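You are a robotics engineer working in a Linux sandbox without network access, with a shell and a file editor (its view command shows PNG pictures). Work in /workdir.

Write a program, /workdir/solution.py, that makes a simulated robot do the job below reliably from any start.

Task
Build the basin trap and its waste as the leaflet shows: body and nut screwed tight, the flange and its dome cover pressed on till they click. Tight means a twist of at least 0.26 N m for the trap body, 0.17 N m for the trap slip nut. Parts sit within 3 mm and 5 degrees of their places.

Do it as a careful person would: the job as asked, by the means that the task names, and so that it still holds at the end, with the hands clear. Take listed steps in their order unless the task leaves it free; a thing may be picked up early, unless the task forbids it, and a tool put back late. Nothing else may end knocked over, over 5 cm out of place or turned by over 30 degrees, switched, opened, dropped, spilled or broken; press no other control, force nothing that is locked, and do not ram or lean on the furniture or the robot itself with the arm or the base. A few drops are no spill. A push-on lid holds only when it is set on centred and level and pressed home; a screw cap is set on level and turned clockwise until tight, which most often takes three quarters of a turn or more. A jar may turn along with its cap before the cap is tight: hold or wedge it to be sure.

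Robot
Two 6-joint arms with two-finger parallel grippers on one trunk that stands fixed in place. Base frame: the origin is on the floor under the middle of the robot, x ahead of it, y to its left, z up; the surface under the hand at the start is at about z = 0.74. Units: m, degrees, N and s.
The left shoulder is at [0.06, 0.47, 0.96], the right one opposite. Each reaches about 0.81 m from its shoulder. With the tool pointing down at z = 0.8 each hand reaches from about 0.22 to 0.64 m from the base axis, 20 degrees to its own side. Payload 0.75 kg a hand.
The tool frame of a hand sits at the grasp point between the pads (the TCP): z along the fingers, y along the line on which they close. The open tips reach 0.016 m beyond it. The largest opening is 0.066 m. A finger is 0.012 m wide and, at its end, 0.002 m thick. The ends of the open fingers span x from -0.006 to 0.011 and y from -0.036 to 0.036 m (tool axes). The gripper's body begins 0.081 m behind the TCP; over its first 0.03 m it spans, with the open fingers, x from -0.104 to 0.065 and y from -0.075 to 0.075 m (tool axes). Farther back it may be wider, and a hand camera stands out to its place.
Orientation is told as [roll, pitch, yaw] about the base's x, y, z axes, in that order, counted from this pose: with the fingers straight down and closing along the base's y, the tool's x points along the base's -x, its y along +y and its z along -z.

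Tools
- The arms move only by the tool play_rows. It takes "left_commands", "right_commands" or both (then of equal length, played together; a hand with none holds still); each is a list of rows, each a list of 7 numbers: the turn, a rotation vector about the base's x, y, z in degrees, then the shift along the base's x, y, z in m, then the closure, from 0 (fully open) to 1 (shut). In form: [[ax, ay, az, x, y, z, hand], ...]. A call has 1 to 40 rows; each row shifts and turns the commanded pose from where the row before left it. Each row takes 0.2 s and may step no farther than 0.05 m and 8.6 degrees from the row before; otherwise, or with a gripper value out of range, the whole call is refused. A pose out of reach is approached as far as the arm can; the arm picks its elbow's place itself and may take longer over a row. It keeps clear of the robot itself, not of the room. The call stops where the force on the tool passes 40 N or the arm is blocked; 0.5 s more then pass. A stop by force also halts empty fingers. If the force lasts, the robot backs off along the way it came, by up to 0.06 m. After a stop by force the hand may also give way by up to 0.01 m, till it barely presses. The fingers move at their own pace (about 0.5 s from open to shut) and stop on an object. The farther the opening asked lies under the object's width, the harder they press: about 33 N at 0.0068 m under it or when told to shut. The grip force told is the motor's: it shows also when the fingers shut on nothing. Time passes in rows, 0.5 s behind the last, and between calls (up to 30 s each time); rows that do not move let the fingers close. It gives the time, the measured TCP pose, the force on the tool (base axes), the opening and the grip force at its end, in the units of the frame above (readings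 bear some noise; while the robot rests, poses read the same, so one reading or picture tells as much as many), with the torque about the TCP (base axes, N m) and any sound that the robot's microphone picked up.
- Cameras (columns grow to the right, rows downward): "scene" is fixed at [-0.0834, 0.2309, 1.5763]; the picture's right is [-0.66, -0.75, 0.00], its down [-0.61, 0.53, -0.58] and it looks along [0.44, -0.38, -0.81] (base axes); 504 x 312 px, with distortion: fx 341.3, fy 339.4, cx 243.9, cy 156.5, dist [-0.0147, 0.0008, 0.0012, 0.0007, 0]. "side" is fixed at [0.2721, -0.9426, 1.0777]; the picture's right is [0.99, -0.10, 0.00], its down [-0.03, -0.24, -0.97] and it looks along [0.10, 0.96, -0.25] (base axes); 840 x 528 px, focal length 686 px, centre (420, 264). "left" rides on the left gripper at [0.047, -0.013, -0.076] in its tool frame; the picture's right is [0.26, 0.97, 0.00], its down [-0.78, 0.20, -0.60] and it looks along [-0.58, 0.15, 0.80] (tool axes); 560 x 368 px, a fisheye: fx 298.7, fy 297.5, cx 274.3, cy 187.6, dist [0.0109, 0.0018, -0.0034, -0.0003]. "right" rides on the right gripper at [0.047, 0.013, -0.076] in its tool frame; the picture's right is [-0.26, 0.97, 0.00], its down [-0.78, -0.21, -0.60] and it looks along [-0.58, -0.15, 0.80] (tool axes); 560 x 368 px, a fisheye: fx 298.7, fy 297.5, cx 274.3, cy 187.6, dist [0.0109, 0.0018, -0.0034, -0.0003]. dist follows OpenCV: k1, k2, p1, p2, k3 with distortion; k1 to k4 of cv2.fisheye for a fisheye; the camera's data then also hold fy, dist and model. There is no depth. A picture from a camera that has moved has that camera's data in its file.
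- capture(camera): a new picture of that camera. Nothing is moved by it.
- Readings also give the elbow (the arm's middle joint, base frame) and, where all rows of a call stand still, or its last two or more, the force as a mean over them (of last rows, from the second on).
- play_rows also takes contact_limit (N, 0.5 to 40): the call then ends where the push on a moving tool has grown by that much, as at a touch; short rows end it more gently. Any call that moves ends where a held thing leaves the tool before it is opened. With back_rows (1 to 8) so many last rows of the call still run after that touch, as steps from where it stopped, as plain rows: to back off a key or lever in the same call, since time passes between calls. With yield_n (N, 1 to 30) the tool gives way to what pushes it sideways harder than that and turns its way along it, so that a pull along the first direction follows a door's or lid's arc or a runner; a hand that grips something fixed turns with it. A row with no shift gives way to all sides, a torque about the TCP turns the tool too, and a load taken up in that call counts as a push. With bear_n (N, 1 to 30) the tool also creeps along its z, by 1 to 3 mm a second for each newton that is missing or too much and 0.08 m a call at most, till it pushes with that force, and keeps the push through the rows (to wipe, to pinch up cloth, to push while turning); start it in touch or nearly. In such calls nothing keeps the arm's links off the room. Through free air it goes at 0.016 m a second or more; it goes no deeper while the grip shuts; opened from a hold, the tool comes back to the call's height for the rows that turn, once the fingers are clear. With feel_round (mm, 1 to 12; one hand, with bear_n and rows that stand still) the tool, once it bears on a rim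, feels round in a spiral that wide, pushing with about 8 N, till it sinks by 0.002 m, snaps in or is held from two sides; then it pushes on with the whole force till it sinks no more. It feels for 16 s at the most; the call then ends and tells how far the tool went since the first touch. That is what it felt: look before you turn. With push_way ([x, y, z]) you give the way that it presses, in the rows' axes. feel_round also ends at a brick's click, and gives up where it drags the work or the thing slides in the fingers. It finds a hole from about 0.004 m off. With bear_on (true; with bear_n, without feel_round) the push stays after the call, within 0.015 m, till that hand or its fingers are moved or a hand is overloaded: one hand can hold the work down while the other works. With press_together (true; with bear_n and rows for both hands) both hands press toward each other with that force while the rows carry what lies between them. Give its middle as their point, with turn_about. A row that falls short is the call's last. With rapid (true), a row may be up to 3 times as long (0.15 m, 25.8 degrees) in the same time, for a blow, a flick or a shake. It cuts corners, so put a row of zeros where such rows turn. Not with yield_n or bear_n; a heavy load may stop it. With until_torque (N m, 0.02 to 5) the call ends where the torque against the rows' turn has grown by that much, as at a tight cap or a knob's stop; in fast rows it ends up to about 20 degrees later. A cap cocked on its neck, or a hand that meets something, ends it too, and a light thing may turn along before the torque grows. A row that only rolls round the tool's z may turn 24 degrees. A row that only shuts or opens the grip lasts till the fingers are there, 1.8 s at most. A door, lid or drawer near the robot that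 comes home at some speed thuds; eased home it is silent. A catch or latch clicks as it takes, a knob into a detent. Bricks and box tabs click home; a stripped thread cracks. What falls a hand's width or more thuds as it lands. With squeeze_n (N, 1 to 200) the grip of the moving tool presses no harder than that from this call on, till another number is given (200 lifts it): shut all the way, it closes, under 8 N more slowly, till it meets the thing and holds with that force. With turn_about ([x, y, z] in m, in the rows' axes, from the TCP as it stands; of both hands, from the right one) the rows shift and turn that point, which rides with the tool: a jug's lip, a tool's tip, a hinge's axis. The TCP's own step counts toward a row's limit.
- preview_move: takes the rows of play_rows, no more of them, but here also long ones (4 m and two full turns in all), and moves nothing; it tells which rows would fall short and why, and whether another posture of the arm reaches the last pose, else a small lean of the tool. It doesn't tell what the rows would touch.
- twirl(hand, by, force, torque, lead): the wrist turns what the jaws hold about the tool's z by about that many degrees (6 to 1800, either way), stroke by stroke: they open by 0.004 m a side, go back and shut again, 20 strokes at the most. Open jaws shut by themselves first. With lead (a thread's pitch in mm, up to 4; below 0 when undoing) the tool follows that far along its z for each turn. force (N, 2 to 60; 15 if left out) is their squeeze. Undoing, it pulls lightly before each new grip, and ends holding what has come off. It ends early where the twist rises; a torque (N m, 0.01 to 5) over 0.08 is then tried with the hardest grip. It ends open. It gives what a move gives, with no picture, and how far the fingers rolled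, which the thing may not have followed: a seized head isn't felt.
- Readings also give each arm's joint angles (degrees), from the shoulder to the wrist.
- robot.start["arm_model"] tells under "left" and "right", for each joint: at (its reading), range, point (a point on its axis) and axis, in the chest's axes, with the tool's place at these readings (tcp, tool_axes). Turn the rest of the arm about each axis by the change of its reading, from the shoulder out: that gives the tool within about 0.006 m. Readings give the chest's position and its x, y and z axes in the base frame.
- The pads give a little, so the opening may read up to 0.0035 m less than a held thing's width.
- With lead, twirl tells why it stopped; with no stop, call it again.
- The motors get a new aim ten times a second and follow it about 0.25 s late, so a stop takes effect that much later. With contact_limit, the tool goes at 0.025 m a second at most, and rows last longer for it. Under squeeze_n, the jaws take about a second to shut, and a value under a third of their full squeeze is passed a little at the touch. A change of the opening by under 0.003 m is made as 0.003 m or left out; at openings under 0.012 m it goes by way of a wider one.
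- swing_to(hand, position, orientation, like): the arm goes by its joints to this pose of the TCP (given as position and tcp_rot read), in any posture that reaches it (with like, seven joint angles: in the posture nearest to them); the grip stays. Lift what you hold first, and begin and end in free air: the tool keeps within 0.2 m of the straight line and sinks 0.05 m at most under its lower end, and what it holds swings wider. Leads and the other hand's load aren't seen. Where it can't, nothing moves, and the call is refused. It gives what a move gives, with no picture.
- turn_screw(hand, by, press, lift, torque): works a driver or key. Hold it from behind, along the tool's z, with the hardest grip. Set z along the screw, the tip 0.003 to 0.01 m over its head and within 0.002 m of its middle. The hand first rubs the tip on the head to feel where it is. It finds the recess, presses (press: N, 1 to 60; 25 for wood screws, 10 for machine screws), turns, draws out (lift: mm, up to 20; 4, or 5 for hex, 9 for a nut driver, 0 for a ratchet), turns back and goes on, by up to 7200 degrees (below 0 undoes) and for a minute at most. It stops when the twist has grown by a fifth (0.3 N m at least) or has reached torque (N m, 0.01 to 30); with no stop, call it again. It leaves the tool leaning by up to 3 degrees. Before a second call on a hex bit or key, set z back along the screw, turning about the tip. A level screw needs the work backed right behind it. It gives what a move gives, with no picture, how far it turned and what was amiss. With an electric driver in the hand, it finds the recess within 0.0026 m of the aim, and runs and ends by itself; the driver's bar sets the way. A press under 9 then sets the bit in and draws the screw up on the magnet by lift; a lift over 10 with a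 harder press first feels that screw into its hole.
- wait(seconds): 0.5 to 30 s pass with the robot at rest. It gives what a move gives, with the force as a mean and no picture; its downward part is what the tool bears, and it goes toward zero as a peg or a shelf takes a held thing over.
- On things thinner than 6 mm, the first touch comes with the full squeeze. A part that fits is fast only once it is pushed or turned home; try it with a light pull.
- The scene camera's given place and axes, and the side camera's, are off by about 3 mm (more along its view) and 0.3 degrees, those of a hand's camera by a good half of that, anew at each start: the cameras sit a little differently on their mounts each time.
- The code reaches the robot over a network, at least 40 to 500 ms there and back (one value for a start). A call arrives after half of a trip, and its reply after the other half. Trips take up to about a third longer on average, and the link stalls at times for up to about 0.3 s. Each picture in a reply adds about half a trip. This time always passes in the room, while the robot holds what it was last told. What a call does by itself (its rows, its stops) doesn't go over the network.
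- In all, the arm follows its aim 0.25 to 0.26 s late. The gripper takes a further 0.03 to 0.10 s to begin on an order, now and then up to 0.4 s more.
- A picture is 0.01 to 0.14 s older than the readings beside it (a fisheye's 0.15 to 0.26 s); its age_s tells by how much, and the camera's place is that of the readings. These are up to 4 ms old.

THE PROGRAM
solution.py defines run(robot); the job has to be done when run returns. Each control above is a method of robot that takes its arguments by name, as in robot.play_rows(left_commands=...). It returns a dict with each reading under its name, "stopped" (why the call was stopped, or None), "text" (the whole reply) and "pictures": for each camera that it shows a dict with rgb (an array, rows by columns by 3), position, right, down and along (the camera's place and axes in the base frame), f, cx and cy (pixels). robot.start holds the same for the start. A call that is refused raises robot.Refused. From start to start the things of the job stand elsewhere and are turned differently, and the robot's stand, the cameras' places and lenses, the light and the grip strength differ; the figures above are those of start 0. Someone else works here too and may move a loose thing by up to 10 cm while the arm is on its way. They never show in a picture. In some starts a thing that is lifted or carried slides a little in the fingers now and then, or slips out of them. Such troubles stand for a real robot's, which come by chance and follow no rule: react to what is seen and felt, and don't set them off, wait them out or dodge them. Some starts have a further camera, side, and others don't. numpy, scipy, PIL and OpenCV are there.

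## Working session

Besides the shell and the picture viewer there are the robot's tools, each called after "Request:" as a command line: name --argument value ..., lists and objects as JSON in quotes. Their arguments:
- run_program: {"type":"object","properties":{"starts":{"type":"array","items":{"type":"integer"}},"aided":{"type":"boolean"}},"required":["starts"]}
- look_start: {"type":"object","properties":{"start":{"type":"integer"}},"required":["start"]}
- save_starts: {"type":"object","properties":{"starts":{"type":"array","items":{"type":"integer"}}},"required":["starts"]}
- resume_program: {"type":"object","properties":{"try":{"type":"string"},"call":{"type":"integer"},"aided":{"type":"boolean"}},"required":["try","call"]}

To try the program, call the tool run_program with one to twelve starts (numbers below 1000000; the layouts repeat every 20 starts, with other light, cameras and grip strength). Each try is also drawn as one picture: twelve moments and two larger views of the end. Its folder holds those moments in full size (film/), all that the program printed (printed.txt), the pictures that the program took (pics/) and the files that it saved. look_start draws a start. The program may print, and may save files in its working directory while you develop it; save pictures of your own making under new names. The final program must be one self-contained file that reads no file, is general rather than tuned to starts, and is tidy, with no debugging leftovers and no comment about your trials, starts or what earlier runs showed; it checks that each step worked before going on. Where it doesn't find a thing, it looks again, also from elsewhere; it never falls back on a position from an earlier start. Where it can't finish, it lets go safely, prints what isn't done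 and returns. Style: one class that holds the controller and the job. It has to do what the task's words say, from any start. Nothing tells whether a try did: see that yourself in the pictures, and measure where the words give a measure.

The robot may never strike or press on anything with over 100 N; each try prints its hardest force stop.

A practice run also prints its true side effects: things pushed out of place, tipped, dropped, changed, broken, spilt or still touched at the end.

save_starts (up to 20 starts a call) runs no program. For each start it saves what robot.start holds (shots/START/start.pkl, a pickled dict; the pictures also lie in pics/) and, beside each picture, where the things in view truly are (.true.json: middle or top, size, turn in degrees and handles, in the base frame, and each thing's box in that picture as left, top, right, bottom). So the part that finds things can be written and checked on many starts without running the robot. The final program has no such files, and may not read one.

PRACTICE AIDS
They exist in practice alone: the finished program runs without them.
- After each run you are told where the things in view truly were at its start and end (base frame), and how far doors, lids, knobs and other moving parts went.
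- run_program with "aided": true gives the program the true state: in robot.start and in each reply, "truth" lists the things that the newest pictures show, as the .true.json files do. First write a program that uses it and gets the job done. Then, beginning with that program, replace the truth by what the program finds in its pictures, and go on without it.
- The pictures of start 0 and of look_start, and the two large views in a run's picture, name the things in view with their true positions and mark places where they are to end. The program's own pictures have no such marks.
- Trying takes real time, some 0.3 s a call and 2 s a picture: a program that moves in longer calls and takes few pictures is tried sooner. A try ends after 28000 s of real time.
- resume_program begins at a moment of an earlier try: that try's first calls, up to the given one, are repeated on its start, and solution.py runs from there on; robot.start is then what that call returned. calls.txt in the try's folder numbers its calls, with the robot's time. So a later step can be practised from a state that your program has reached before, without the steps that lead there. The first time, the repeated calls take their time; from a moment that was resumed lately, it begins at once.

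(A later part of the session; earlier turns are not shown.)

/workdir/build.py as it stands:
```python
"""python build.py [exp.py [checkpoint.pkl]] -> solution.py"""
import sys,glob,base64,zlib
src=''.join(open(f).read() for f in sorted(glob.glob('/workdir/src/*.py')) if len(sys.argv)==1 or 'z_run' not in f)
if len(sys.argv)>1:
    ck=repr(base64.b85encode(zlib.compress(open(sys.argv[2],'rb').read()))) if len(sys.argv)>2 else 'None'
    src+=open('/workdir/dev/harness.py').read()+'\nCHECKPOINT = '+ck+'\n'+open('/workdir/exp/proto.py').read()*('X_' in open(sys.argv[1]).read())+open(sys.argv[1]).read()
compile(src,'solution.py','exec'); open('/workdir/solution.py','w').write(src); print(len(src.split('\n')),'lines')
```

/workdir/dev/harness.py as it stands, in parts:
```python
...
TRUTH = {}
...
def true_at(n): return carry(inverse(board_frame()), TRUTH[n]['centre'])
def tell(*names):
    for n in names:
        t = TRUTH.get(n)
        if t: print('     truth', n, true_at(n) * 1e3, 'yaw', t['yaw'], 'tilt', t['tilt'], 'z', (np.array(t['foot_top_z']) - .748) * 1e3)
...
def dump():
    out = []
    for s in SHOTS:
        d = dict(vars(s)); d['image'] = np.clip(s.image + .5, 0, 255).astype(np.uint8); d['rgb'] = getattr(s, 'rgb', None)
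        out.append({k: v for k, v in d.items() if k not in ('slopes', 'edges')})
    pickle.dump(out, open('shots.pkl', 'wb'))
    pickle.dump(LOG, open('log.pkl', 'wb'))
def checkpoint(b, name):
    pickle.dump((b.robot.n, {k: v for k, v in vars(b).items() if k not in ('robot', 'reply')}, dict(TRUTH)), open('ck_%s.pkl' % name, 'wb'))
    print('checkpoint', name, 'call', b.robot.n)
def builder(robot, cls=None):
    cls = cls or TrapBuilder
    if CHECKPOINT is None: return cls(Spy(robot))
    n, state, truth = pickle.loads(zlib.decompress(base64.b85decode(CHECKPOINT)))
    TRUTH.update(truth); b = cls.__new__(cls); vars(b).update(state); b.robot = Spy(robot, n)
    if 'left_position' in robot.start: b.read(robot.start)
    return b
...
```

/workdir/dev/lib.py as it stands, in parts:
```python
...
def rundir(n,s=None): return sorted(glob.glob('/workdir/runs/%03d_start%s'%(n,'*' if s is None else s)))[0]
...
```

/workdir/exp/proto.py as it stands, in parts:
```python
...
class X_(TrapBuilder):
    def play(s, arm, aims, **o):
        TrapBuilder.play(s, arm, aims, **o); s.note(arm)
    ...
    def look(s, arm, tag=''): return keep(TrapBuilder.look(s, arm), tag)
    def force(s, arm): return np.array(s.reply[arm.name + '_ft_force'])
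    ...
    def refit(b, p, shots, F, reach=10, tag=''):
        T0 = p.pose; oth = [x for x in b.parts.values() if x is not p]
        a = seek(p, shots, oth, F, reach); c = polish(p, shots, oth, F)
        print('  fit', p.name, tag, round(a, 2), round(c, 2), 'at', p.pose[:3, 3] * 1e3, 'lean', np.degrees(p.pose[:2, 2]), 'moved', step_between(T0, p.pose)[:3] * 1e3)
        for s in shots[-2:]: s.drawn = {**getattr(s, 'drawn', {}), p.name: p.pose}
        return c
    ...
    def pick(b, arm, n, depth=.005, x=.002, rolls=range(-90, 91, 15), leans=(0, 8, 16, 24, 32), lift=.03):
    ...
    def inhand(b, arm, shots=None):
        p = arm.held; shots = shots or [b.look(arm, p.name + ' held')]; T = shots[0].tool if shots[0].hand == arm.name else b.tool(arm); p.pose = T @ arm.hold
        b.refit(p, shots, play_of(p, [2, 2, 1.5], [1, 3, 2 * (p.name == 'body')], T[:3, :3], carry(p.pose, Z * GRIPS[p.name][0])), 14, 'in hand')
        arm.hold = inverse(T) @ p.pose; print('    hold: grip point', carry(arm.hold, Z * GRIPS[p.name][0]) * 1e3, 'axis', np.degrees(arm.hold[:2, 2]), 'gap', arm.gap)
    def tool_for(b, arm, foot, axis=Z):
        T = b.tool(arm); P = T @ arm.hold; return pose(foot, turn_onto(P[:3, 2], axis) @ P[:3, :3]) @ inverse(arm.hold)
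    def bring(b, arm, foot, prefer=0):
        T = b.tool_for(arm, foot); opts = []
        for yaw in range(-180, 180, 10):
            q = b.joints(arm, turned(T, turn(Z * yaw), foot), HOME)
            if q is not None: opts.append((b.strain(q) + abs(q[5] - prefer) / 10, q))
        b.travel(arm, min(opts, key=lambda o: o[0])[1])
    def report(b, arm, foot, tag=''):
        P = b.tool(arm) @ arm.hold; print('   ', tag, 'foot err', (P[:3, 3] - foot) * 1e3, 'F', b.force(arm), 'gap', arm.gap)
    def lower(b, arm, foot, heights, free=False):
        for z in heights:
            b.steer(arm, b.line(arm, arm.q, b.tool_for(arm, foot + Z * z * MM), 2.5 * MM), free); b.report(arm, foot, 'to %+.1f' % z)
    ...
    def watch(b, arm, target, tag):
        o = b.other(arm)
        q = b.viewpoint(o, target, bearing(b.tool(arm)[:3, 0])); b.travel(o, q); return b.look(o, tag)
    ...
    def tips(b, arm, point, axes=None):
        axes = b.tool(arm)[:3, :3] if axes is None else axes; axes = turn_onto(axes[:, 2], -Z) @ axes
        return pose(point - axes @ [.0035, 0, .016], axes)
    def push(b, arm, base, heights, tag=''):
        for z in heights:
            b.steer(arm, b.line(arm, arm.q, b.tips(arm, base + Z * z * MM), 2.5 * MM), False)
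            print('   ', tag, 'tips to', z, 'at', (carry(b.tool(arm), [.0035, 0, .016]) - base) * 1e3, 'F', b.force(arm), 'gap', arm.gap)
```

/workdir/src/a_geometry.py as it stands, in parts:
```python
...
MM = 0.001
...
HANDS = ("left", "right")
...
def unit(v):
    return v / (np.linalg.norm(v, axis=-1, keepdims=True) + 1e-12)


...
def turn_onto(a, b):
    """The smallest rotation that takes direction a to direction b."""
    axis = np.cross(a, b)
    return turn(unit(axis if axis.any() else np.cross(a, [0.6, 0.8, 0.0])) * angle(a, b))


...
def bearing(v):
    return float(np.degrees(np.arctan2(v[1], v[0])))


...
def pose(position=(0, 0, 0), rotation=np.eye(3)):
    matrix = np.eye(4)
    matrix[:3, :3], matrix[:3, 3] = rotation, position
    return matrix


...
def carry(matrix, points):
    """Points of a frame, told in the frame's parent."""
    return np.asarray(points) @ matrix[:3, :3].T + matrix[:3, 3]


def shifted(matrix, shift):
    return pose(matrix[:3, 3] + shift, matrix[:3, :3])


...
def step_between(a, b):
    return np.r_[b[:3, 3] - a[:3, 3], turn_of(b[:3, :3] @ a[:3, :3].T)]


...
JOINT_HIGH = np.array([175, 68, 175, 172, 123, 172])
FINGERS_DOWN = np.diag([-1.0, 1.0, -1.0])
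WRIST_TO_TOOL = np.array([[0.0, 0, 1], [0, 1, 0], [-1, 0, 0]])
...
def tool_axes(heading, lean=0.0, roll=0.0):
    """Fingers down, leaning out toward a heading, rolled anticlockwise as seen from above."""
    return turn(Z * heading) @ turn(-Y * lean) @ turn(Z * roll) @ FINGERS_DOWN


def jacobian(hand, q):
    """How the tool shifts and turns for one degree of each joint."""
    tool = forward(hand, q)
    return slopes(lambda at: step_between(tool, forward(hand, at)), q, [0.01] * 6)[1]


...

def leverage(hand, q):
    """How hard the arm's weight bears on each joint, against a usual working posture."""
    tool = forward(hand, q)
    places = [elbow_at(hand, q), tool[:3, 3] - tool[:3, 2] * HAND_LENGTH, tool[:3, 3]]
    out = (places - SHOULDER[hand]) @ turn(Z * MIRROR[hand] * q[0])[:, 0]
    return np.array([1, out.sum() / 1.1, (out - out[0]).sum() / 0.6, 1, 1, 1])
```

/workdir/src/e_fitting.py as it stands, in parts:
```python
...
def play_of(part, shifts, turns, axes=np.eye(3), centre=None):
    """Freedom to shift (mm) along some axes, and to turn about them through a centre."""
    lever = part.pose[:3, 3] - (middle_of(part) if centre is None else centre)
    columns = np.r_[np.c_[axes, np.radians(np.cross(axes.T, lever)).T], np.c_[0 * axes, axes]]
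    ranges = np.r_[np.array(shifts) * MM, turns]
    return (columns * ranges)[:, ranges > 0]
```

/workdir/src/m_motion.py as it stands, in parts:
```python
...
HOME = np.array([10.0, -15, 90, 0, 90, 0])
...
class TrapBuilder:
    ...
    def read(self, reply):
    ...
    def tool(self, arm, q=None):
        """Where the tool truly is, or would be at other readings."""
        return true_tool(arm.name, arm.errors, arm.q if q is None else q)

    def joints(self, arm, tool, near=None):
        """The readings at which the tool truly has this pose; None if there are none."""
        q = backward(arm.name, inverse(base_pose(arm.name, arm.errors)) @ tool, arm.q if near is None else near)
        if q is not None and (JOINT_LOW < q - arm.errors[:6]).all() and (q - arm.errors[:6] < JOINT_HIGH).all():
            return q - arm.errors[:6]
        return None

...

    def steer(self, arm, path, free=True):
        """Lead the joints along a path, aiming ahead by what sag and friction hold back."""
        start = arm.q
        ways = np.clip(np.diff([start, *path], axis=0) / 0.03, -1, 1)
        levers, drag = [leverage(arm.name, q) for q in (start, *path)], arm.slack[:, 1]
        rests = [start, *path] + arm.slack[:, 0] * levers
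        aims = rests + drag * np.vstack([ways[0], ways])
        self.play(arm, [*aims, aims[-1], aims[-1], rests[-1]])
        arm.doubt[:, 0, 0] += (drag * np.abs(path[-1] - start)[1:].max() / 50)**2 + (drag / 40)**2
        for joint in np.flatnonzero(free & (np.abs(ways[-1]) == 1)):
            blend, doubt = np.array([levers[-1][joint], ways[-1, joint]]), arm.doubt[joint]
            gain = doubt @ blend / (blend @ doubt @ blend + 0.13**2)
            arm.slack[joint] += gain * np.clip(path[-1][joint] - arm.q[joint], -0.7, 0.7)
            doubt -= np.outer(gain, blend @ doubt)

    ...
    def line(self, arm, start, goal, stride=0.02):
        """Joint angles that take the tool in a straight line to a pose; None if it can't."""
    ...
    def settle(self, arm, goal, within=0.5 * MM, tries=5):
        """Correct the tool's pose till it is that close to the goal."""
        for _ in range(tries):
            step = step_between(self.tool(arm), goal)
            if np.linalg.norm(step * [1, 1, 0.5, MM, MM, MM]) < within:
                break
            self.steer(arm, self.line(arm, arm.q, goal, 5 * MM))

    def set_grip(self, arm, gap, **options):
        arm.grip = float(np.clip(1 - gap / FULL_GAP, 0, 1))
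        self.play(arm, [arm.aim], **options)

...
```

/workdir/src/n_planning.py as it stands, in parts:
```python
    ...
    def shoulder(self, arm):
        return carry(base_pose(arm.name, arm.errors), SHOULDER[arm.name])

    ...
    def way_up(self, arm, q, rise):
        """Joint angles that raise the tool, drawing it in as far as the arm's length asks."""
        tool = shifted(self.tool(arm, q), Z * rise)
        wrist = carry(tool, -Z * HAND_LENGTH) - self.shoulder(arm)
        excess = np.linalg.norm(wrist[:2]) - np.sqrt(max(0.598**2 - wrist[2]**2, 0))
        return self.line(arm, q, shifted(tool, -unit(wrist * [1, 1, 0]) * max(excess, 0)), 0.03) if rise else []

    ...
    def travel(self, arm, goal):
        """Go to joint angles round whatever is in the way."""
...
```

View /workdir/v/a.png

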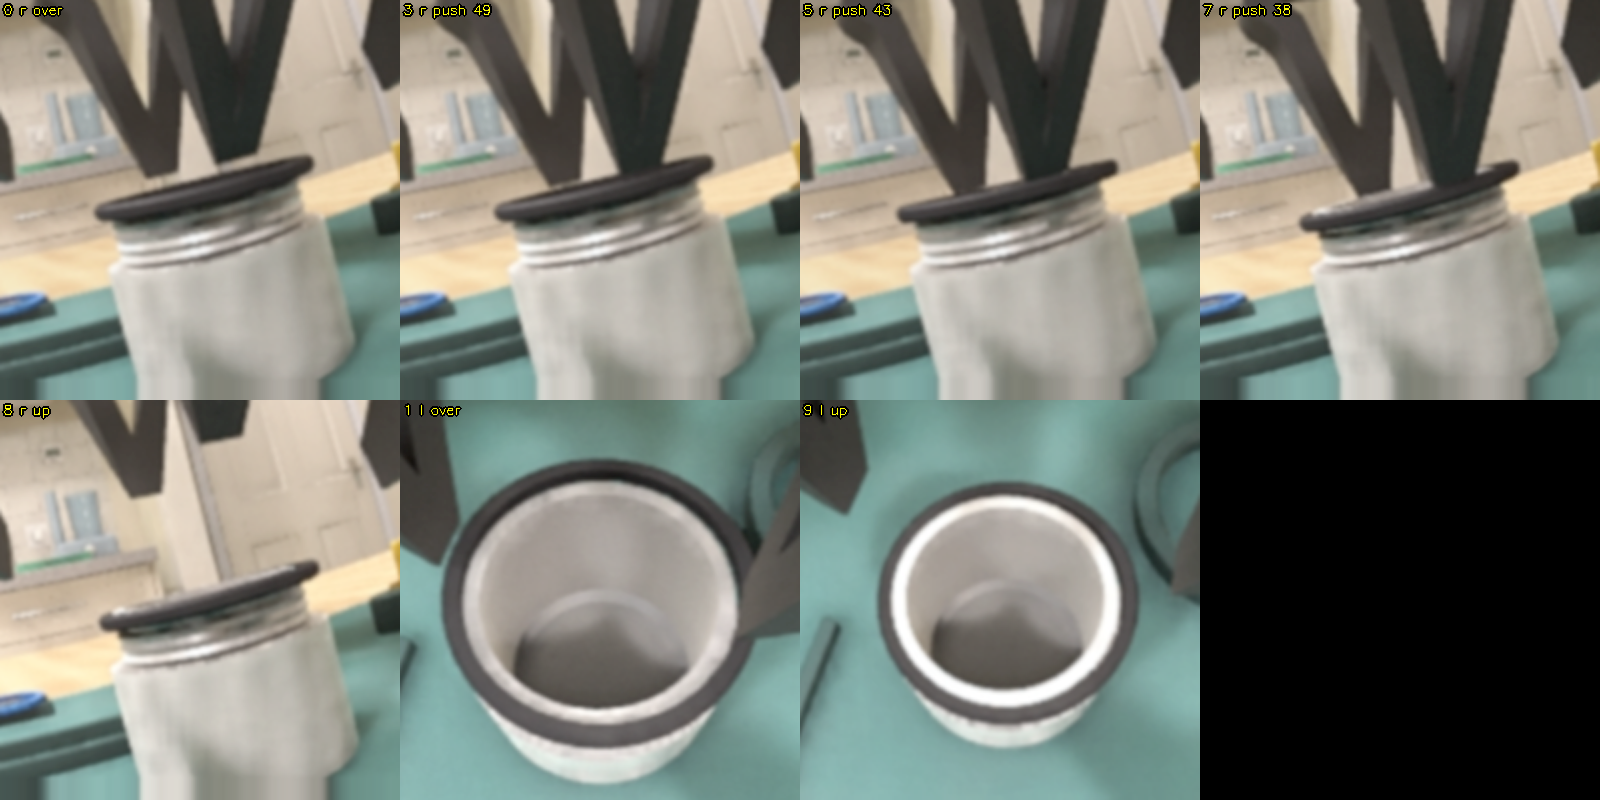

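```bash
cd /workdir && cat > dev/stiff.py <<'E'
exec(open('/workdir/dev/lib.py').read())
for h in HANDS:
    D=[]
    for n in map(int,sys.argv[1:]):
        for name,kw,r,c in pickle.load(open(rundir(n)+'/log.pkl','rb')):
            if name=='stiff' and r['h']==h:
                J=jacobian(h,r['q']); J=np.r_[J[:3]*180/np.pi,J[3:]]
                D.append(np.r_[r['aim']-r['q'],-J.T@np.r_[r['f'],r['t']],leverage(h,r['q']),r['q']])
    D=np.array(D)
    if not len(D): continue
    print(h,len(D))
    for j in range(6):
        A=np.c_[D[:,j],D[:,12+j]]; k,res=np.linalg.lstsq(A,D[:,6+j],rcond=None)[:2]
        print(' joint',j,'K Nm/deg %.3f (%.1f Nm/rad)'%(k[0],k[0]*57.3),'zero at %.2f'%(-k[1]/k[0]),'rms %.3f'%np.std(D[:,6+j]-A@k),'range',D[:,j].min().round(2),D[:,j].max().round(2))
E
python dev/stiff.py 9 10 11 12 13; grep -n "press" runs/009_start0/printed.txt
```

```text
left 84
 joint 0 K Nm/deg 1.126 (64.5 Nm/rad) zero at -0.08 rms 0.259 range -0.52 0.3
 joint 1 K Nm/deg 0.529 (30.3 Nm/rad) zero at -1.32 rms 0.803 range -2.12 0.17
 joint 2 K Nm/deg 1.316 (75.4 Nm/rad) zero at -0.22 rms 0.944 range -0.97 0.58
 joint 3 K Nm/deg 0.131 (7.5 Nm/rad) zero at -0.04 rms 0.107 range -0.27 0.31
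 joint 4 K Nm/deg 0.793 (45.4 Nm/rad) zero at 0.01 rms 0.552 range -0.56 0.43
 joint 5 K Nm/deg 0.018 (1.0 Nm/rad) zero at -0.44 rms 0.034 range -0.58 0.39
right 51
 joint 0 K Nm/deg -0.167 (-9.6 Nm/rad) zero at 0.20 rms 0.176 range -0.25 0.37
 joint 1 K Nm/deg 2.371 (135.9 Nm/rad) zero at -1.16 rms 0.717 range -2.09 0.74
 joint 2 K Nm/deg 1.435 (82.2 Nm/rad) zero at -0.66 rms 1.061 range -0.94 0.01
 joint 3 K Nm/deg -0.041 (-2.4 Nm/rad) zero at 0.20 rms 0.087 range -0.21 0.55
 joint 4 K Nm/deg 1.352 (77.5 Nm/rad) zero at 0.16 rms 0.386 range -0.64 0.67
 joint 5 K Nm/deg 0.031 (1.8 Nm/rad) zero at 0.11 rms 0.025 range -0.35 0.61
37:    press 5 foot err [1.95 3.23 0.52] F [-2.  -2.7  5.8] gap 0.0549
38:    press 10 foot err [2.37 4.66 0.37] F [-2.5 -2.7  8.3] gap 0.0549
39:    press 15 foot err [ 3.25  5.66 -0.87] F [-2.7 -3.7 10.3] gap 0.0549
40:    press 20 foot err [ 4.35  7.41 -4.13] F [ 0.  -1.8 10.4] gap 0.0549
41:    press 25 foot err [ 5.13  8.4  -7.97] F [-0.7  0.  11.4] gap 0.0549
42:    press 30 foot err [  5.66   8.88 -13.  ] F [-1.2 -1.6 11.6] gap 0.0549
43:    press 20 foot err [  4.76   7.78 -12.86] F [1.  1.2 4.8] gap 0.0549
44:    press 10 foot err [  2.26   3.3  -12.93] F [0.9 1.9 0.8] gap 0.0546
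45:    press 0 foot err [ -0.85  -1.36 -12.96] F [ 0.6 -0.9 -2. ] gap 0.0546
```

```bash
cd /workdir && cat > exp/e4.py <<'E'
KK=np.array([43,265,227,10,37,10.4])
def experiment(robot):
    b=builder(robot,X_); L,R=b.arms; out=[]
    for arm,spot in ((R,np.array([-.07,-.05,0])),(L,np.array([.02,.13,0]))):
        b.set_grip(arm,0); axes=tool_axes(bearing(spot-b.shoulder(arm)))
        b.travel(arm,b.joints(arm,b.tips(arm,spot+Z*.02,axes),HOME)); b.push(arm,spot,[5,1,-2]); q0=arm.q; A=arm.aim
        J=jacobian(arm.name,q0); J=J[:3]*180/np.pi; rad=unit((spot-b.shoulder(arm))*[1,1,0]); tan=np.cross(Z,rad)
        for F in [(0,0,5),(0,0,10),(0,0,15),(0,0,20),(0,0,25),(3,0,25),(6,0,25),(-3,0,25),(-6,0,25),(0,2,25),(0,4,25),(0,-4,25),(0,0,25),(0,0,15),(0,0,5),(0,0,0)]:
            f=rad*F[0]+tan*F[1]-Z*F[2]; b.play(arm,[A+np.degrees(J.T@f/KK)]*2); r=b.robot.wait(seconds=.5); b.read(r)
            fr=np.array(r[arm.name+'_ft_force']); tq=np.array(r[arm.name+'_torque']); d=carry(b.tool(arm),[.0035,0,.016])-spot
            print(F,'read',np.array([fr@rad,fr@tan,fr[2]]),'T',np.array([tq@rad,tq@tan,tq[2]]),'tip',np.array([d@rad,d@tan,d[2]])*1e3,'dq',arm.aim-arm.q)
            out.append((arm.name,arm.aim,arm.q,fr,tq))
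        if arm is R: print(r['text'])
        b.steer(arm,b.way_up(arm,arm.q,.04)); b.travel(arm,HOME)
    pickle.dump(out,open('k.pkl','wb'))
E
python build.py exp/e4.py runs/009_start0/ck_bowl.pkl
```

```text
985 lines
```

Request:
resume_program --try "009_start0" --call 76 --aided true

```text
start 0: the program ran to its end; ended at 279 s after 78 calls; force stops 0; side effects: none; picture: runs/014_start0/film.png
truly, at the start (base frame, m): trap bowl middle [0.298, -0.126, 0.773], turned -74.0 degrees; large trap seal middle [0.319, 0.054, 0.757], turned -91.0 degrees; trap inlet pipe middle [0.5, -0.082, 0.8], turned 155.0 degrees; trap cone washer middle [0.386, 0.153, 0.758], turned -91.0 degrees; trap slip ring middle [0.306, 0.155, 0.756], turned -91.0 degrees; hair catcher basket middle [0.533, 0.115, 0.767], turned -171.0 degrees; trap body middle [0.484, -0.222, 0.789], turned -91.0 degrees; trap slip nut middle [0.294, -0.03, 0.76], turned -161.0 degrees; basin waste flange middle [0.452, -0.327, 0.771], turned -118.0 degrees; waste dome cover middle [0.359, -0.381, 0.747], turned -157.0 degrees; teal work board middle [0.392, -0.072, 0.753], turned -91.0 degrees; basin trap leaflet middle [0.686, -0.196, 0.873], turned -87.0 degrees
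truly, at the end (base frame, m): trap bowl middle [0.355, -0.008, 0.773], turned -72.0 degrees; large trap seal middle [0.32, 0.054, 0.757], turned -91.0 degrees; trap inlet pipe middle [0.5, -0.083, 0.8], turned 155.0 degrees; trap cone washer middle [0.387, 0.153, 0.758], turned -91.0 degrees; trap slip ring middle [0.307, 0.154, 0.756], turned -91.0 degrees; hair catcher basket middle [0.533, 0.115, 0.767], turned -171.0 degrees; trap body middle [0.484, -0.223, 0.789], turned -91.0 degrees; trap slip nut middle [0.29, -0.239, 0.76], turned 178.0 degrees; basin waste flange middle [0.452, -0.328, 0.771], turned -118.0 degrees; waste dome cover middle [0.359, -0.381, 0.747], turned -157.0 degrees
ce: [-1.57, -2.74, 3.43]
right_torque: [-0.12, 0.14, -0.01]
right_finger_gap: 0.0
right_grasp_force: 26.3
right_joint angles: [53.4, 34.4, 0.0, 99.8, 0.3, 44.2, 0.8]
right_elbow: [0.19, -0.2951, 1.1739]
chest position: [-0.0, -0.0, 0.9601]
chest axes: [[1.0, 0.0, 0.0], [0.0, 1.0, 0.0], [0.0, 0.0, 1.0]]
     tips to 5 at [-0.55  0.53  0.14] F [ 3.8 -4.5 -0.6] gap 0.0
     tips to 1 at [ 0.55 -0.18 -0.2 ] F [-1.7  0.1  0.7] gap 0.0
     tips to -2 at [ 0.11  0.05 -1.13] F [-4.4  4.2  2.6] gap 0.0
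(0, 0, 5) read [-2.69  0.04  9.9 ] T [0.01 0.06 0.  ] tip [ 0.03  0.27 -1.12] dq [-0.15 -0.18  0.04 -0.12 -0.3  -0.06]
(0, 0, 10) read [-4.47 -1.59 11.9 ] T [-0.02 -0.11  0.02] tip [ 0.06  0.43 -1.  ] dq [-0.17  0.49  0.21 -0.17 -0.23 -0.11]
(0, 0, 15) read [ 3.52 -1.21 19.7 ] T [-0.04  0.27  0.05] tip [ 0.12  0.57 -1.06] dq [-0.19  1.23  0.24 -0.19  0.02 -0.18]
(0, 0, 20) read [ 4.5  -1.17 23.9 ] T [-0.01  0.33  0.02] tip [ 0.14  0.7  -0.94] dq [-0.18  1.9   0.42 -0.34  0.09 -0.17]
(0, 0, 25) read [ 6.62 -0.94 29.5 ] T [ 0.02  0.36 -0.02] tip [ 0.09  0.91 -0.93] dq [-0.17  2.61  0.5  -0.46  0.24 -0.16]
(3, 0, 25) read [-0.54 -0.59 30.3 ] T [-0.01  0.47  0.  ] tip [ 0.19  0.83 -0.91] dq [-0.22  2.55  0.14 -0.45 -0.52 -0.16]
(6, 0, 25) read [-15.74  -1.12  29.5 ] T [-0.02  0.38  0.07] tip [ 0.52  0.72 -0.99] dq [-0.31  2.39 -0.07 -0.35 -1.4  -0.14]
(-3, 0, 25) read [11.54 -0.18 25.1 ] T [ 0.08  0.05 -0.01] tip [-0.01  0.91 -0.81] dq [-0.16  2.82  0.61 -0.36  1.27 -0.23]
(-6, 0, 25) read [ 8.33 -1.16 21.6 ] T [-0.   -0.5  -0.01] tip [-2.24  1.32 -0.8 ] dq [-0.15  2.76  1.21 -0.17  1.23 -0.06]
(0, 2, 25) read [-5.78 -9.64 29.7 ] T [-0.17  0.02  0.07] tip [-1.54  1.01 -0.77] dq [-1.75  2.45  0.85 -2.2  -0.58 -0.05]
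(0, 4, 25) read [ -1.58 -19.1   30.2 ] T [-0.41  0.08  0.01] tip [-1.05  1.31 -0.79] dq [-3.45  2.4   0.95 -3.58 -0.56  0.13]
(0, -4, 25) read [-9.53 17.39 30.8 ] T [ 0.4  -0.03 -0.14] tip [-2.53  1.53 -0.88] dq [ 2.99  2.61  0.51  3.25 -0.46  0.11]
(0, 0, 25) read [-1.63  0.01 30.2 ] T [0.04 0.13 0.1 ] tip [-1.67  1.28 -0.72] dq [-0.12  2.51  0.74 -0.5  -0.5  -0.21]
(0, 0, 15) read [-7.75  0.9  18.6 ] T [ 0.05 -0.01 -0.01] tip [-1.58  0.93 -0.82] dq [-0.15  1.3   0.14 -0.22 -0.34 -0.24]
(0, 0, 5) read [-12.18   0.23   8.3 ] T [-0.07 -0.09  0.02] tip [-1.55  0.73 -0.94] dq [-0.17 -0.07 -0.17  0.07 -0.51 -0.26]
(0, 0, 0) read [-4.96  0.23  1.1 ] T [ 0.02  0.15 -0.04] tip [-0.82  0.45 -0.74] dq [-0.13 -0.7  -0.36  0.02 -0.39 -0.16]
cpu 0.8 calls 125 pictures 0
```

```bash
cd /workdir && head -22 runs/014_start0/printed.txt | cut -c1-200; cat > dev/k2.py <<'E'
exec(open('/workdir/dev/lib.py').read())
O=pickle.load(open(rundir(14)+'/k.pkl','rb'))
for h in HANDS:
    D=[]
    for hh,aim,q,f,t in O:
        if hh!=h: continue
        J=jacobian(h,q); J=np.r_[J[:3]*180/np.pi,J[3:]]; D.append(np.r_[aim-q,-J.T@np.r_[f,t]])
    D=np.array(D)
    for j in range(6):
        A=np.c_[D[:,j],np.ones(len(D))]; k=np.linalg.lstsq(A,D[:,6+j],rcond=None)[0]
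        print(h,j,'K %.1f Nm/rad'%(k[0]*57.3),'zero at %.2f'%(-k[1]/k[0]),'rms %.3f'%np.std(D[:,6+j]-A@k),'range',D[:,j].min().round(2),D[:,j].max().round(2))
E
python dev/k2.py
```

```text
     tips to 5 at [-0.5  -1.78  2.41] F [-0.8 -1.2 -0.2] gap 0.0
     tips to 1 at [ 0.12 -0.17  0.64] F [-2.3 -2.   0.4] gap 0.0
     tips to -2 at [1.15 0.95 0.67] F [-0.4 -2.9  1.9] gap 0.0
(0, 0, 5) read [-0.96  1.53  4.7 ] T [-0.02 -0.13  0.01] tip [ 1.44 -0.4   0.67] dq [ 0.07 -0.39 -0.11  0.13  0.22  0.08]
(0, 0, 10) read [4.22 0.78 9.3 ] T [-0.03  0.08  0.04] tip [ 1.44 -0.39  0.57] dq [0.08 0.07 0.17 0.09 0.28 0.09]
(0, 0, 15) read [ 3.5   0.76 13.8 ] T [-0.05 -0.02 -0.05] tip [ 1.36 -0.45  0.58] dq [0.09 0.56 0.44 0.06 0.34 0.13]
(0, 0, 20) read [ 6.66  0.8  20.6 ] T [0.   0.27 0.  ] tip [ 1.31 -0.46  0.56] dq [ 0.15  1.09  0.62 -0.12  0.54  0.31]
(0, 0, 25) read [10.13  0.92 23.7 ] T [0.05 0.27 0.  ] tip [ 1.25 -0.42  0.46] dq [0.09 1.57 0.86 0.02 0.66 0.13]
(3, 0, 25) read [-0.71 -0.38 22.5 ] T [-0.03  0.16  0.03] tip [ 1.31 -0.47  0.56] dq [ 0.17  1.46  0.56 -0.04 -0.28  0.26]
(6, 0, 25) read [-6.57 -0.24 30.3 ] T [-0.    0.66  0.  ] tip [ 1.48 -0.48  0.44] dq [ 0.21  1.34  0.21  0.03 -1.09  0.26]
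(-3, 0, 25) read [16.55  0.68 16.2 ] T [ 0.02 -0.16 -0.03] tip [ 0.45 -0.38  0.28] dq [ 0.05  1.73  1.06 -0.05  1.54  0.02]
(-6, 0, 25) read [20.7   1.04 19.9 ] T [ 0.02 -0.18 -0.01] tip [-1.59 -0.67  0.35] dq [ 0.05  1.88  1.32 -0.11  1.99  0.05]
(0, 2, 25) read [ 6.7  -8.61 25.8 ] T [-0.2   0.4   0.15] tip [-1.38 -0.46  0.41] dq [1.37 1.72 0.55 1.31 0.44 0.34]
(0, 4, 25) read [  4.38 -15.89  22.7 ] T [-0.32  0.12  0.21] tip [-1.39 -0.2   0.5 ] dq [2.56 1.77 0.48 2.77 0.55 0.45]
(0, -4, 25) read [ 2.83 16.95 24.5 ] T [ 0.36  0.23 -0.26] tip [-1.53 -1.29  0.13] dq [-2.3   1.7   0.5  -2.74  0.44 -0.3 ]
(0, 0, 25) read [-1.7  -0.71 22.5 ] T [-0.02  0.02  0.05] tip [-1.44 -0.91  0.24] dq [ 0.05  1.65  0.64  0.3   0.28 -0.2 ]
(0, 0, 15) read [-2.15 -0.42 15.4 ] T [-0.03  0.08  0.  ] tip [-1.38 -0.99  0.34] dq [ 0.06  0.7   0.09  0.34  0.16 -0.2 ]
(0, 0, 5) read [-6.13 -0.17  6.6 ] T [-0.09 -0.03  0.02] tip [-1.34 -0.85  0.45] dq [ 0.15 -0.29 -0.37  0.08 -0.1   0.1 ]
(0, 0, 0) read [-2.14  0.08  3.5 ] T [ 0.04  0.18 -0.01] tip [-0.83 -1.    0.54] dq [ 0.15 -0.78 -0.61  0.15 -0.1  -0.04]
time: 213.1
left_position: [0.3755, 0.4149, 1.1509]
left_tcp_rot: [0.2, -15.2, -10.2]
left 0 K 174.1 Nm/rad zero at -0.08 rms 0.291 range -3.45 2.99
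left 1 K 258.1 Nm/rad zero at -0.83 rms 1.330 range -0.7 2.82
left 2 K 388.1 Nm/rad zero at -0.37 rms 2.243 range -0.36 1.21
left 3 K 61.1 Nm/rad zero at -0.07 rms 0.195 range -3.58 3.25
left 4 K 121.1 Nm/rad zero at 0.17 rms 0.561 range -1.4 1.27
left 5 K 12.2 Nm/rad zero at -0.08 rms 0.043 range -0.26 0.13
right 0 K 164.9 Nm/rad zero at 0.17 rms 0.274 range -2.3 2.56
right 1 K 250.6 Nm/rad zero at -0.92 rms 0.963 range -0.78 1.88
right 2 K 421.2 Nm/rad zero at -0.31 rms 1.189 range -0.61 1.32
right 3 K 55.9 Nm/rad zero at 0.12 rms 0.125 range -2.74 2.77
right 4 K 125.6 Nm/rad zero at 0.05 rms 0.484 range -1.09 1.99
right 5 K 19.0 Nm/rad zero at 0.06 rms 0.071 range -0.3 0.45
```

```bash
cd /workdir && python - <<'E'
s=open('src/a_geometry.py').read()
s=s.replace('''FINGERS_DOWN = np.diag''','''STIFFNESS = np.array([170, 255, 400, 58, 123, 15])  # N m per radian
FINGERS_DOWN = np.diag''')
s=s.replace('''def leverage(hand, q):''','''def strain_for(hand, q, force):
    """How far the motors must aim past q for the tool to push with a force."""
    return np.degrees(np.degrees(jacobian(hand, q)[:3]).T @ force / STIFFNESS)


def leverage(hand, q):''')
open('src/a_geometry.py','w').write(s)
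s=open('src/m_motion.py').read()
s=s.replace('''def steer(self, arm, path, free=True):''','''def steer(self, arm, path, free=True, push=np.zeros(3)):''')
s=s.replace('''rests = [start, *path] + arm.slack[:, 0] * levers''','''rests = [start, *path] + arm.slack[:, 0] * levers + strain_for(arm.name, start, push)''')
open('src/m_motion.py','w').write(s)
E
cat >> exp/proto.py <<'E'
    def press(b, arm, goal, forces, step=.003, tag='', after=None):
        """goal: tool pose at the end; returns remaining height"""
        for F in forces:
            left = b.tool(arm)[2, 3] - goal[2, 3]
            b.steer(arm, b.line(arm, arm.q, shifted(goal, Z * max(left - step, -step)), 2.5 * MM), False, -Z * F)
            e = step_between(goal, b.tool(arm)); print('   ', tag, 'press', F, 'err', e[:3] * 1e3, e[3:], 'F', b.force(arm), 'gap', arm.gap)
            if after: after()
    def relax(b, arm):
        b.play(arm, [arm.q + arm.slack[:, 0] * leverage(arm.name, arm.q)] * 2)
E
cat > exp/e3.py <<'E'
def experiment(robot):
    b=builder(robot,X_); L,R=b.arms; p=b.parts['bowl']; foot=p.pose[:3,3]+Z*.0365; base=p.pose[:3,3]
    b.lower(L,foot,[20,17],True); b.settle(L,b.tool_for(L,foot+Z*.0155),.3*MM); b.report(L,foot); tell('seal','bowl')
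    L.held=None; b.set_grip(L,.014,squeeze_n=200)
    b.steer(L,b.way_up(L,L.q,.015)); b.set_grip(L,.0515); b.settle(L,b.tips(L,base+Z*.06),MM,2); b.settle(L,b.tips(L,base+Z*.056),.3*MM); b.look(R,'over'); b.look(L,'over'); tell('seal','bowl')
    b.press(L,b.tips(L,base+Z*.0405),[0,0,3,6,9,12,15,18,21],after=lambda:(b.look(R,'push'),tell('seal'))); b.relax(L)
    b.set_grip(L,.057); b.steer(L,b.way_up(L,L.q,.03)); b.look(R,'up'); b.look(L,'up'); tell('seal','bowl')
    b.parts['seal'].pose=pose(foot); b.travel(L,HOME); b.travel(R,HOME); checkpoint(b,'seal')
E
python build.py exp/e3.py runs/012_start0/ck_over.pkl
```

```text
993 lines
```

Request:
resume_program --try "012_start0" --call 90 --aided true

```text
start 0: the program ran to its end; ended at 265 s after 44 calls; force stops 0; side effects: none; picture: runs/015_start0/film.png
truly, at the start (base frame, m): trap bowl middle [0.298, -0.126, 0.773], turned -74.0 degrees; large trap seal middle [0.319, 0.054, 0.757], turned -91.0 degrees; trap inlet pipe middle [0.5, -0.082, 0.8], turned 155.0 degrees; trap cone washer middle [0.386, 0.153, 0.758], turned -91.0 degrees; trap slip ring middle [0.306, 0.155, 0.756], turned -91.0 degrees; hair catcher basket middle [0.533, 0.115, 0.767], turned -171.0 degrees; trap body middle [0.484, -0.222, 0.789], turned -91.0 degrees; trap slip nut middle [0.294, -0.03, 0.76], turned -161.0 degrees; basin waste flange middle [0.452, -0.327, 0.771], turned -118.0 degrees; waste dome cover middle [0.359, -0.381, 0.747], turned -157.0 degrees; teal work board middle [0.392, -0.072, 0.753], turned -91.0 degrees; basin trap leaflet middle [0.686, -0.196, 0.873], turned -87.0 degrees
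truly, at the end (base frame, m): trap bowl middle [0.355, -0.008, 0.773], turned -72.0 degrees; large trap seal middle [0.355, -0.007, 0.786], turned -91.0 degrees; trap inlet pipe middle [0.5, -0.082, 0.8], turned 155.0 degrees; trap cone washer middle [0.387, 0.153, 0.758], turned -91.0 degrees; trap slip ring middle [0.307, 0.155, 0.756], turned -91.0 degrees; hair catcher basket middle [0.533, 0.115, 0.767], turned -171.0 degrees; trap body middle [0.484, -0.222, 0.789], turned -91.0 degrees; trap slip nut middle [0.29, -0.239, 0.76], turned 178.0 degrees; basin waste flange middle [0.452, -0.327, 0.771], turned -118.0 degrees; waste dome cover middle [0.359, -0.381, 0.747], turned -157.0 degrees
    to +20.0 foot err [ 0.53  0.17 18.03] F [-1.3  2.9  0.1] gap 0.0035
    to +17.0 foot err [ 0.12  0.55 17.12] F [-0.6  1.9 -1.3] gap 0.0035
     foot err [ 0.44  0.83 13.48] F [ 2.3 -3.2 -0.2] gap 0.0035
     truth seal [-37.11  63.36  52.  ] yaw -91.0 tilt 1 z [49. 55.]
     truth bowl [-38.11  63.34  25.  ] yaw -72.0 tilt 0 z [ 0. 50.]
     truth seal [-37.11  63.36  50.  ] yaw -91.0 tilt 1 z [48. 53.]
     truth bowl [-38.11  63.34  25.  ] yaw -72.0 tilt 0 z [ 0. 50.]
     press 0 err [ 0.2   1.02 10.96] [-0.02 -0.01 -0.  ] F [-4.   5.2 -1.4] gap 0.0514
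     truth seal [-37.11  63.36  50.  ] yaw -91.0 tilt 1 z [48. 53.]
     press 0 err [ 1.42 -1.58 11.37] [-0.39 -0.3   0.02] F [ 1.8 -1.6 -1.1] gap 0.0514
     truth seal [-37.11  63.36  50.  ] yaw -91.0 tilt 1 z [48. 53.]
     press 3 err [0.61 0.09 8.69] [-0.18 -0.08  0.01] F [ 2.1 -2.2  2. ] gap 0.0518
     truth seal [-38.13  64.34  48.  ] yaw -91.0 tilt 0 z [46. 51.]
     press 6 err [ 0.8  -0.62  8.65] [-0.29 -0.29 -0.  ] F [-2.1  3.2  3.7] gap 0.0514
     truth seal [-38.13  64.34  48.  ] yaw -91.0 tilt 1 z [46. 50.]
     press 9 err [ 0.9  -0.63  8.45] [-0.28 -0.29 -0.  ] F [-0.9  0.8  6.6] gap 0.0514
     truth seal [-38.13  64.34  48.  ] yaw -91.0 tilt 0 z [46. 50.]
     press 12 err [ 0.38 -0.05  5.51] [-0.1  -0.19 -0.01] F [-0.4  0.7  6.6] gap 0.0514
     truth seal [-38.13  64.34  45.  ] yaw -91.0 tilt 0 z [43. 47.]
     press 15 err [ 0.47 -0.46  0.49] [-0.13 -0.1   0.07] F [-0.2 -1.2  9.9] gap 0.0514
     truth seal [-38.13  64.34  40.  ] yaw -91.0 tilt 0 z [38. 42.]
     press 18 err [ 0.26 -0.09 -1.52] [-0.09 -0.09  0.06] F [-1.9  3.8 10.5] gap 0.0514
     truth seal [-38.13  64.34  38.  ] yaw -91.0 tilt 0 z [36. 40.]
     press 21 err [ 0.46 -0.18 -1.53] [-0.01 -0.09  0.06] F [ 2.7 -5.7 19.1] gap 0.0514
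     truth seal [-38.13  64.34  38.  ] yaw -91.0 tilt 0 z [36. 40.]
     truth seal [-38.13  64.34  38.  ] yaw -91.0 tilt 0 z [36. 40.]
     truth bowl [-38.11  63.34  25.  ] yaw -72.0 tilt 0 z [ 0. 50.]
checkpoint seal call 134
cpu 1.0 calls 76 pictures 13
```

```bash
cd /workdir && cat >> exp/proto.py <<'E'
    def screw(b, arm, total, F, step=20, after=None, limit=.45):
        """roll joint 5 only; clockwise from above for total>0"""
        sg = 1 if jacobian(arm.name, arm.q)[5, 5] < 0 else -1; done = 0; T0 = b.tool(arm)
        while done < total - 1e-6:
            T = b.tool(arm); lat = pose(np.r_[T0[:2, 3], T[2, 3] - .0005], turn_onto(T[:3, 2], T0[:3, 2]) @ T[:3, :3])
            q = b.joints(arm, lat); rest = q + arm.slack[:, 0] * leverage(arm.name, q) + strain_for(arm.name, q, -Z * F)
            rest[5] = arm.aim[5] + sg * step; b.play(arm, [rest, rest]); done += step
            t = np.array(b.reply[arm.name + '_torque']); e = step_between(T0, b.tool(arm))
            print('    turn', done, 'q5 %.1f lag %.2f' % (arm.q[5], sg * (arm.aim[5] - arm.q[5])), 'tz', t[2], 'moved', e[:3] * 1e3, 'F', b.force(arm))
            if after: after()
            if sg * (arm.aim[5] - arm.q[5]) > np.degrees(limit / 15): break
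E
cat > exp/e5.py <<'E'
def yaws(b):
    b.robot.capture(camera='scene'); print('        ',[(n,TRUTH[n]['yaw'],TRUTH[n]['tilt'],np.round((np.array(TRUTH[n]['foot_top_z'])-.748)*1e3).tolist(),np.round(true_at(n)[:2]*1e3).tolist()) for n in ('bowl','body','seal')])
def experiment(robot):
    b=builder(robot,X_); L,R=b.arms; p=b.parts['bowl']; base=p.pose[:3,3]
    print('sign',jacobian('right',R.q)[5,5])
    b.pick(R,'body',depth=.003,x=0,lift=.03); tell('body')
    foot=base+Z*.04; sg=1 if jacobian('right',R.q)[5,5]<0 else -1
    b.bring(R,foot+Z*.03,prefer=-sg*150); print(R.q); s=b.look(R,'body over'); o=b.watch(R,foot+Z*.025,'body side'); b.inhand(R,[s,o]); b.refit(p,[s,o],play_of(p,[2,2,0],[0,0,0])); tell('body','bowl'); foot=p.pose[:3,3]+Z*.04
    b.lower(R,foot,[20],True); b.settle(R,b.tool_for(R,foot+Z*.016),.4*MM); b.report(R,foot); b.look(L,'body side'); checkpoint(b,'bodyover')
    G=b.tool_for(R,foot); b.press(R,G,[0,0,0,3,6,9],after=lambda:yaws(b)); b.look(L,'body pressed')
    b.screw(R,280,5,after=lambda:yaws(b)); b.look(L,'body turned'); checkpoint(b,'turned')
E
python build.py exp/e5.py runs/015_start0/ck_seal.pkl
```

```text
1007 lines
```

Request:
resume_program --try "015_start0" --call 134 --aided true

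```text
start 0: the program ran to its end; ended at 354 s after 65 calls; force stops 0; side effects: bt body is still touched; picture: runs/016_start0/film.png
truly, at the start (base frame, m): trap bowl middle [0.298, -0.126, 0.773], turned -74.0 degrees; large trap seal middle [0.319, 0.054, 0.757], turned -91.0 degrees; trap inlet pipe middle [0.5, -0.082, 0.8], turned 155.0 degrees; trap cone washer middle [0.386, 0.153, 0.758], turned -91.0 degrees; trap slip ring middle [0.306, 0.155, 0.756], turned -91.0 degrees; hair catcher basket middle [0.533, 0.115, 0.767], turned -171.0 degrees; trap body middle [0.484, -0.222, 0.789], turned -91.0 degrees; trap slip nut middle [0.294, -0.03, 0.76], turned -161.0 degrees; basin waste flange middle [0.452, -0.327, 0.771], turned -118.0 degrees; waste dome cover middle [0.359, -0.381, 0.747], turned -157.0 degrees; teal work board middle [0.392, -0.072, 0.753], turned -91.0 degrees; basin trap leaflet middle [0.686, -0.196, 0.873], turned -87.0 degrees
truly, at the end (base frame, m): trap bowl middle [0.359, -0.01, 0.774], turned 125.0 degrees; large trap seal middle [0.359, -0.01, 0.787], turned 106.0 degrees; trap inlet pipe middle [0.5, -0.082, 0.8], turned 155.0 degrees; trap cone washer middle [0.387, 0.153, 0.758], turned -91.0 degrees; trap slip ring middle [0.307, 0.155, 0.756], turned -91.0 degrees; hair catcher basket middle [0.533, 0.115, 0.767], turned -171.0 degrees; trap body middle [0.345, -0.002, 0.837], turned 152.0 degrees; trap slip nut middle [0.29, -0.239, 0.76], turned 178.0 degrees; basin waste flange middle [0.452, -0.327, 0.771], turned -118.0 degrees; waste dome cover middle [0.359, -0.381, 0.747], turned -157.0 degrees; teal work board middle [0.392, -0.072, 0.753], turned -91.0 degrees; basin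 trap leaflet middle [0.686, -0.196, 0.873], turned -87.0 degrees
111.0, 1, [36.0, 41.0], [-37.0, 65.0])]
    turn 100 q5 -43.5 lag 0.18 tz 0.0 moved [-0.35 -2.3  -0.14] F [-1.4 -2.7 -0.7]
         [('bowl', -107.0, 1, [0.0, 51.0], [-38.0, 63.0]), ('body', -27.0, 1, [48.0, 132.0], [-26.0, 58.0]), ('seal', -126.0, 1, [36.0, 41.0], [-38.0, 64.0])]
    turn 120 q5 -23.5 lag 0.15 tz 0.0 moved [-0.46 -1.9  -0.25] F [-0.3 -2.1 -0.4]
         [('bowl', -127.0, 0, [0.0, 50.0], [-38.0, 64.0]), ('body', -46.0, 0, [48.0, 131.0], [-29.0, 56.0]), ('seal', -146.0, 0, [36.0, 40.0], [-38.0, 65.0])]
    turn 140 q5 -3.6 lag 0.24 tz 0.01 moved [-0.98 -1.02  0.44] F [-0.3  0.5 -0.1]
         [('bowl', -147.0, 1, [1.0, 51.0], [-39.0, 66.0]), ('body', -67.0, 1, [49.0, 132.0], [-33.0, 53.0]), ('seal', -166.0, 1, [37.0, 41.0], [-38.0, 66.0])]
    turn 160 q5 16.2 lag 0.47 tz 0.02 moved [-1.07 -1.12  0.44] F [-2.9 -5.4 -2.3]
         [('bowl', -167.0, 1, [0.0, 52.0], [-39.0, 67.0]), ('body', -86.0, 1, [48.0, 132.0], [-38.0, 52.0]), ('seal', 174.0, 1, [36.0, 42.0], [-38.0, 67.0])]
    turn 180 q5 35.8 lag 0.86 tz 0.01 moved [-1.11 -0.34  0.52] F [-3.3 -3.7 -0.6]
         [('bowl', 174.0, 2, [0.0, 52.0], [-39.0, 69.0]), ('body', -106.0, 2, [47.0, 133.0], [-42.0, 54.0]), ('seal', 155.0, 2, [36.0, 42.0], [-38.0, 68.0])]
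    turn 200 q5 56.0 lag 0.61 tz 0.04 moved [-0.1  -1.    0.43] F [1.9 2.  2.5]
         [('bowl', 153.0, 2, [0.0, 52.0], [-35.0, 68.0]), ('body', -127.0, 2, [47.0, 132.0], [-44.0, 55.0]), ('seal', 134.0, 2, [36.0, 42.0], [-34.0, 67.0])]
    turn 220 q5 76.0 lag 0.65 tz 0.03 moved [ 0.41 -1.3   0.13] F [2.7 2.3 5.9]
         [('bowl', 144.0, 2, [-1.0, 53.0], [-33.0, 66.0]), ('body', -147.0, 2, [47.0, 132.0], [-46.0, 57.0]), ('seal', 125.0, 2, [36.0, 42.0], [-33.0, 65.0])]
    turn 240 q5 96.1 lag 0.51 tz 0.07 moved [ 0.61 -0.98 -0.09] F [ 0.2 -1.4  2.3]
         [('bowl', 141.0, 2, [-1.0, 53.0], [-33.0, 65.0]), ('body', -167.0, 2, [47.0, 132.0], [-48.0, 61.0]), ('seal', 122.0, 2, [36.0, 42.0], [-33.0, 65.0])]
    turn 260 q5 116.1 lag 0.55 tz 0.04 moved [ 0.6  -0.89 -0.3 ] F [0.9 2.  5.5]
         [('bowl', 134.0, 2, [-1.0, 53.0], [-33.0, 63.0]), ('body', 172.0, 2, [47.0, 132.0], [-48.0, 65.0]), ('seal', 115.0, 2, [35.0, 43.0], [-33.0, 63.0])]
    turn 280 q5 136.1 lag 0.58 tz 0.0 moved [ 0.31 -0.96 -0.41] F [3.1 4.4 8.3]
         [('bowl', 125.0, 2, [0.0, 52.0], [-34.0, 61.0]), ('body', 152.0, 2, [46.0, 132.0], [-48.0, 69.0]), ('seal', 106.0, 2, [35.0, 43.0], [-34.0, 61.0])]
checkpoint turned call 199
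cpu 1.3 calls 103 pictures 27
```

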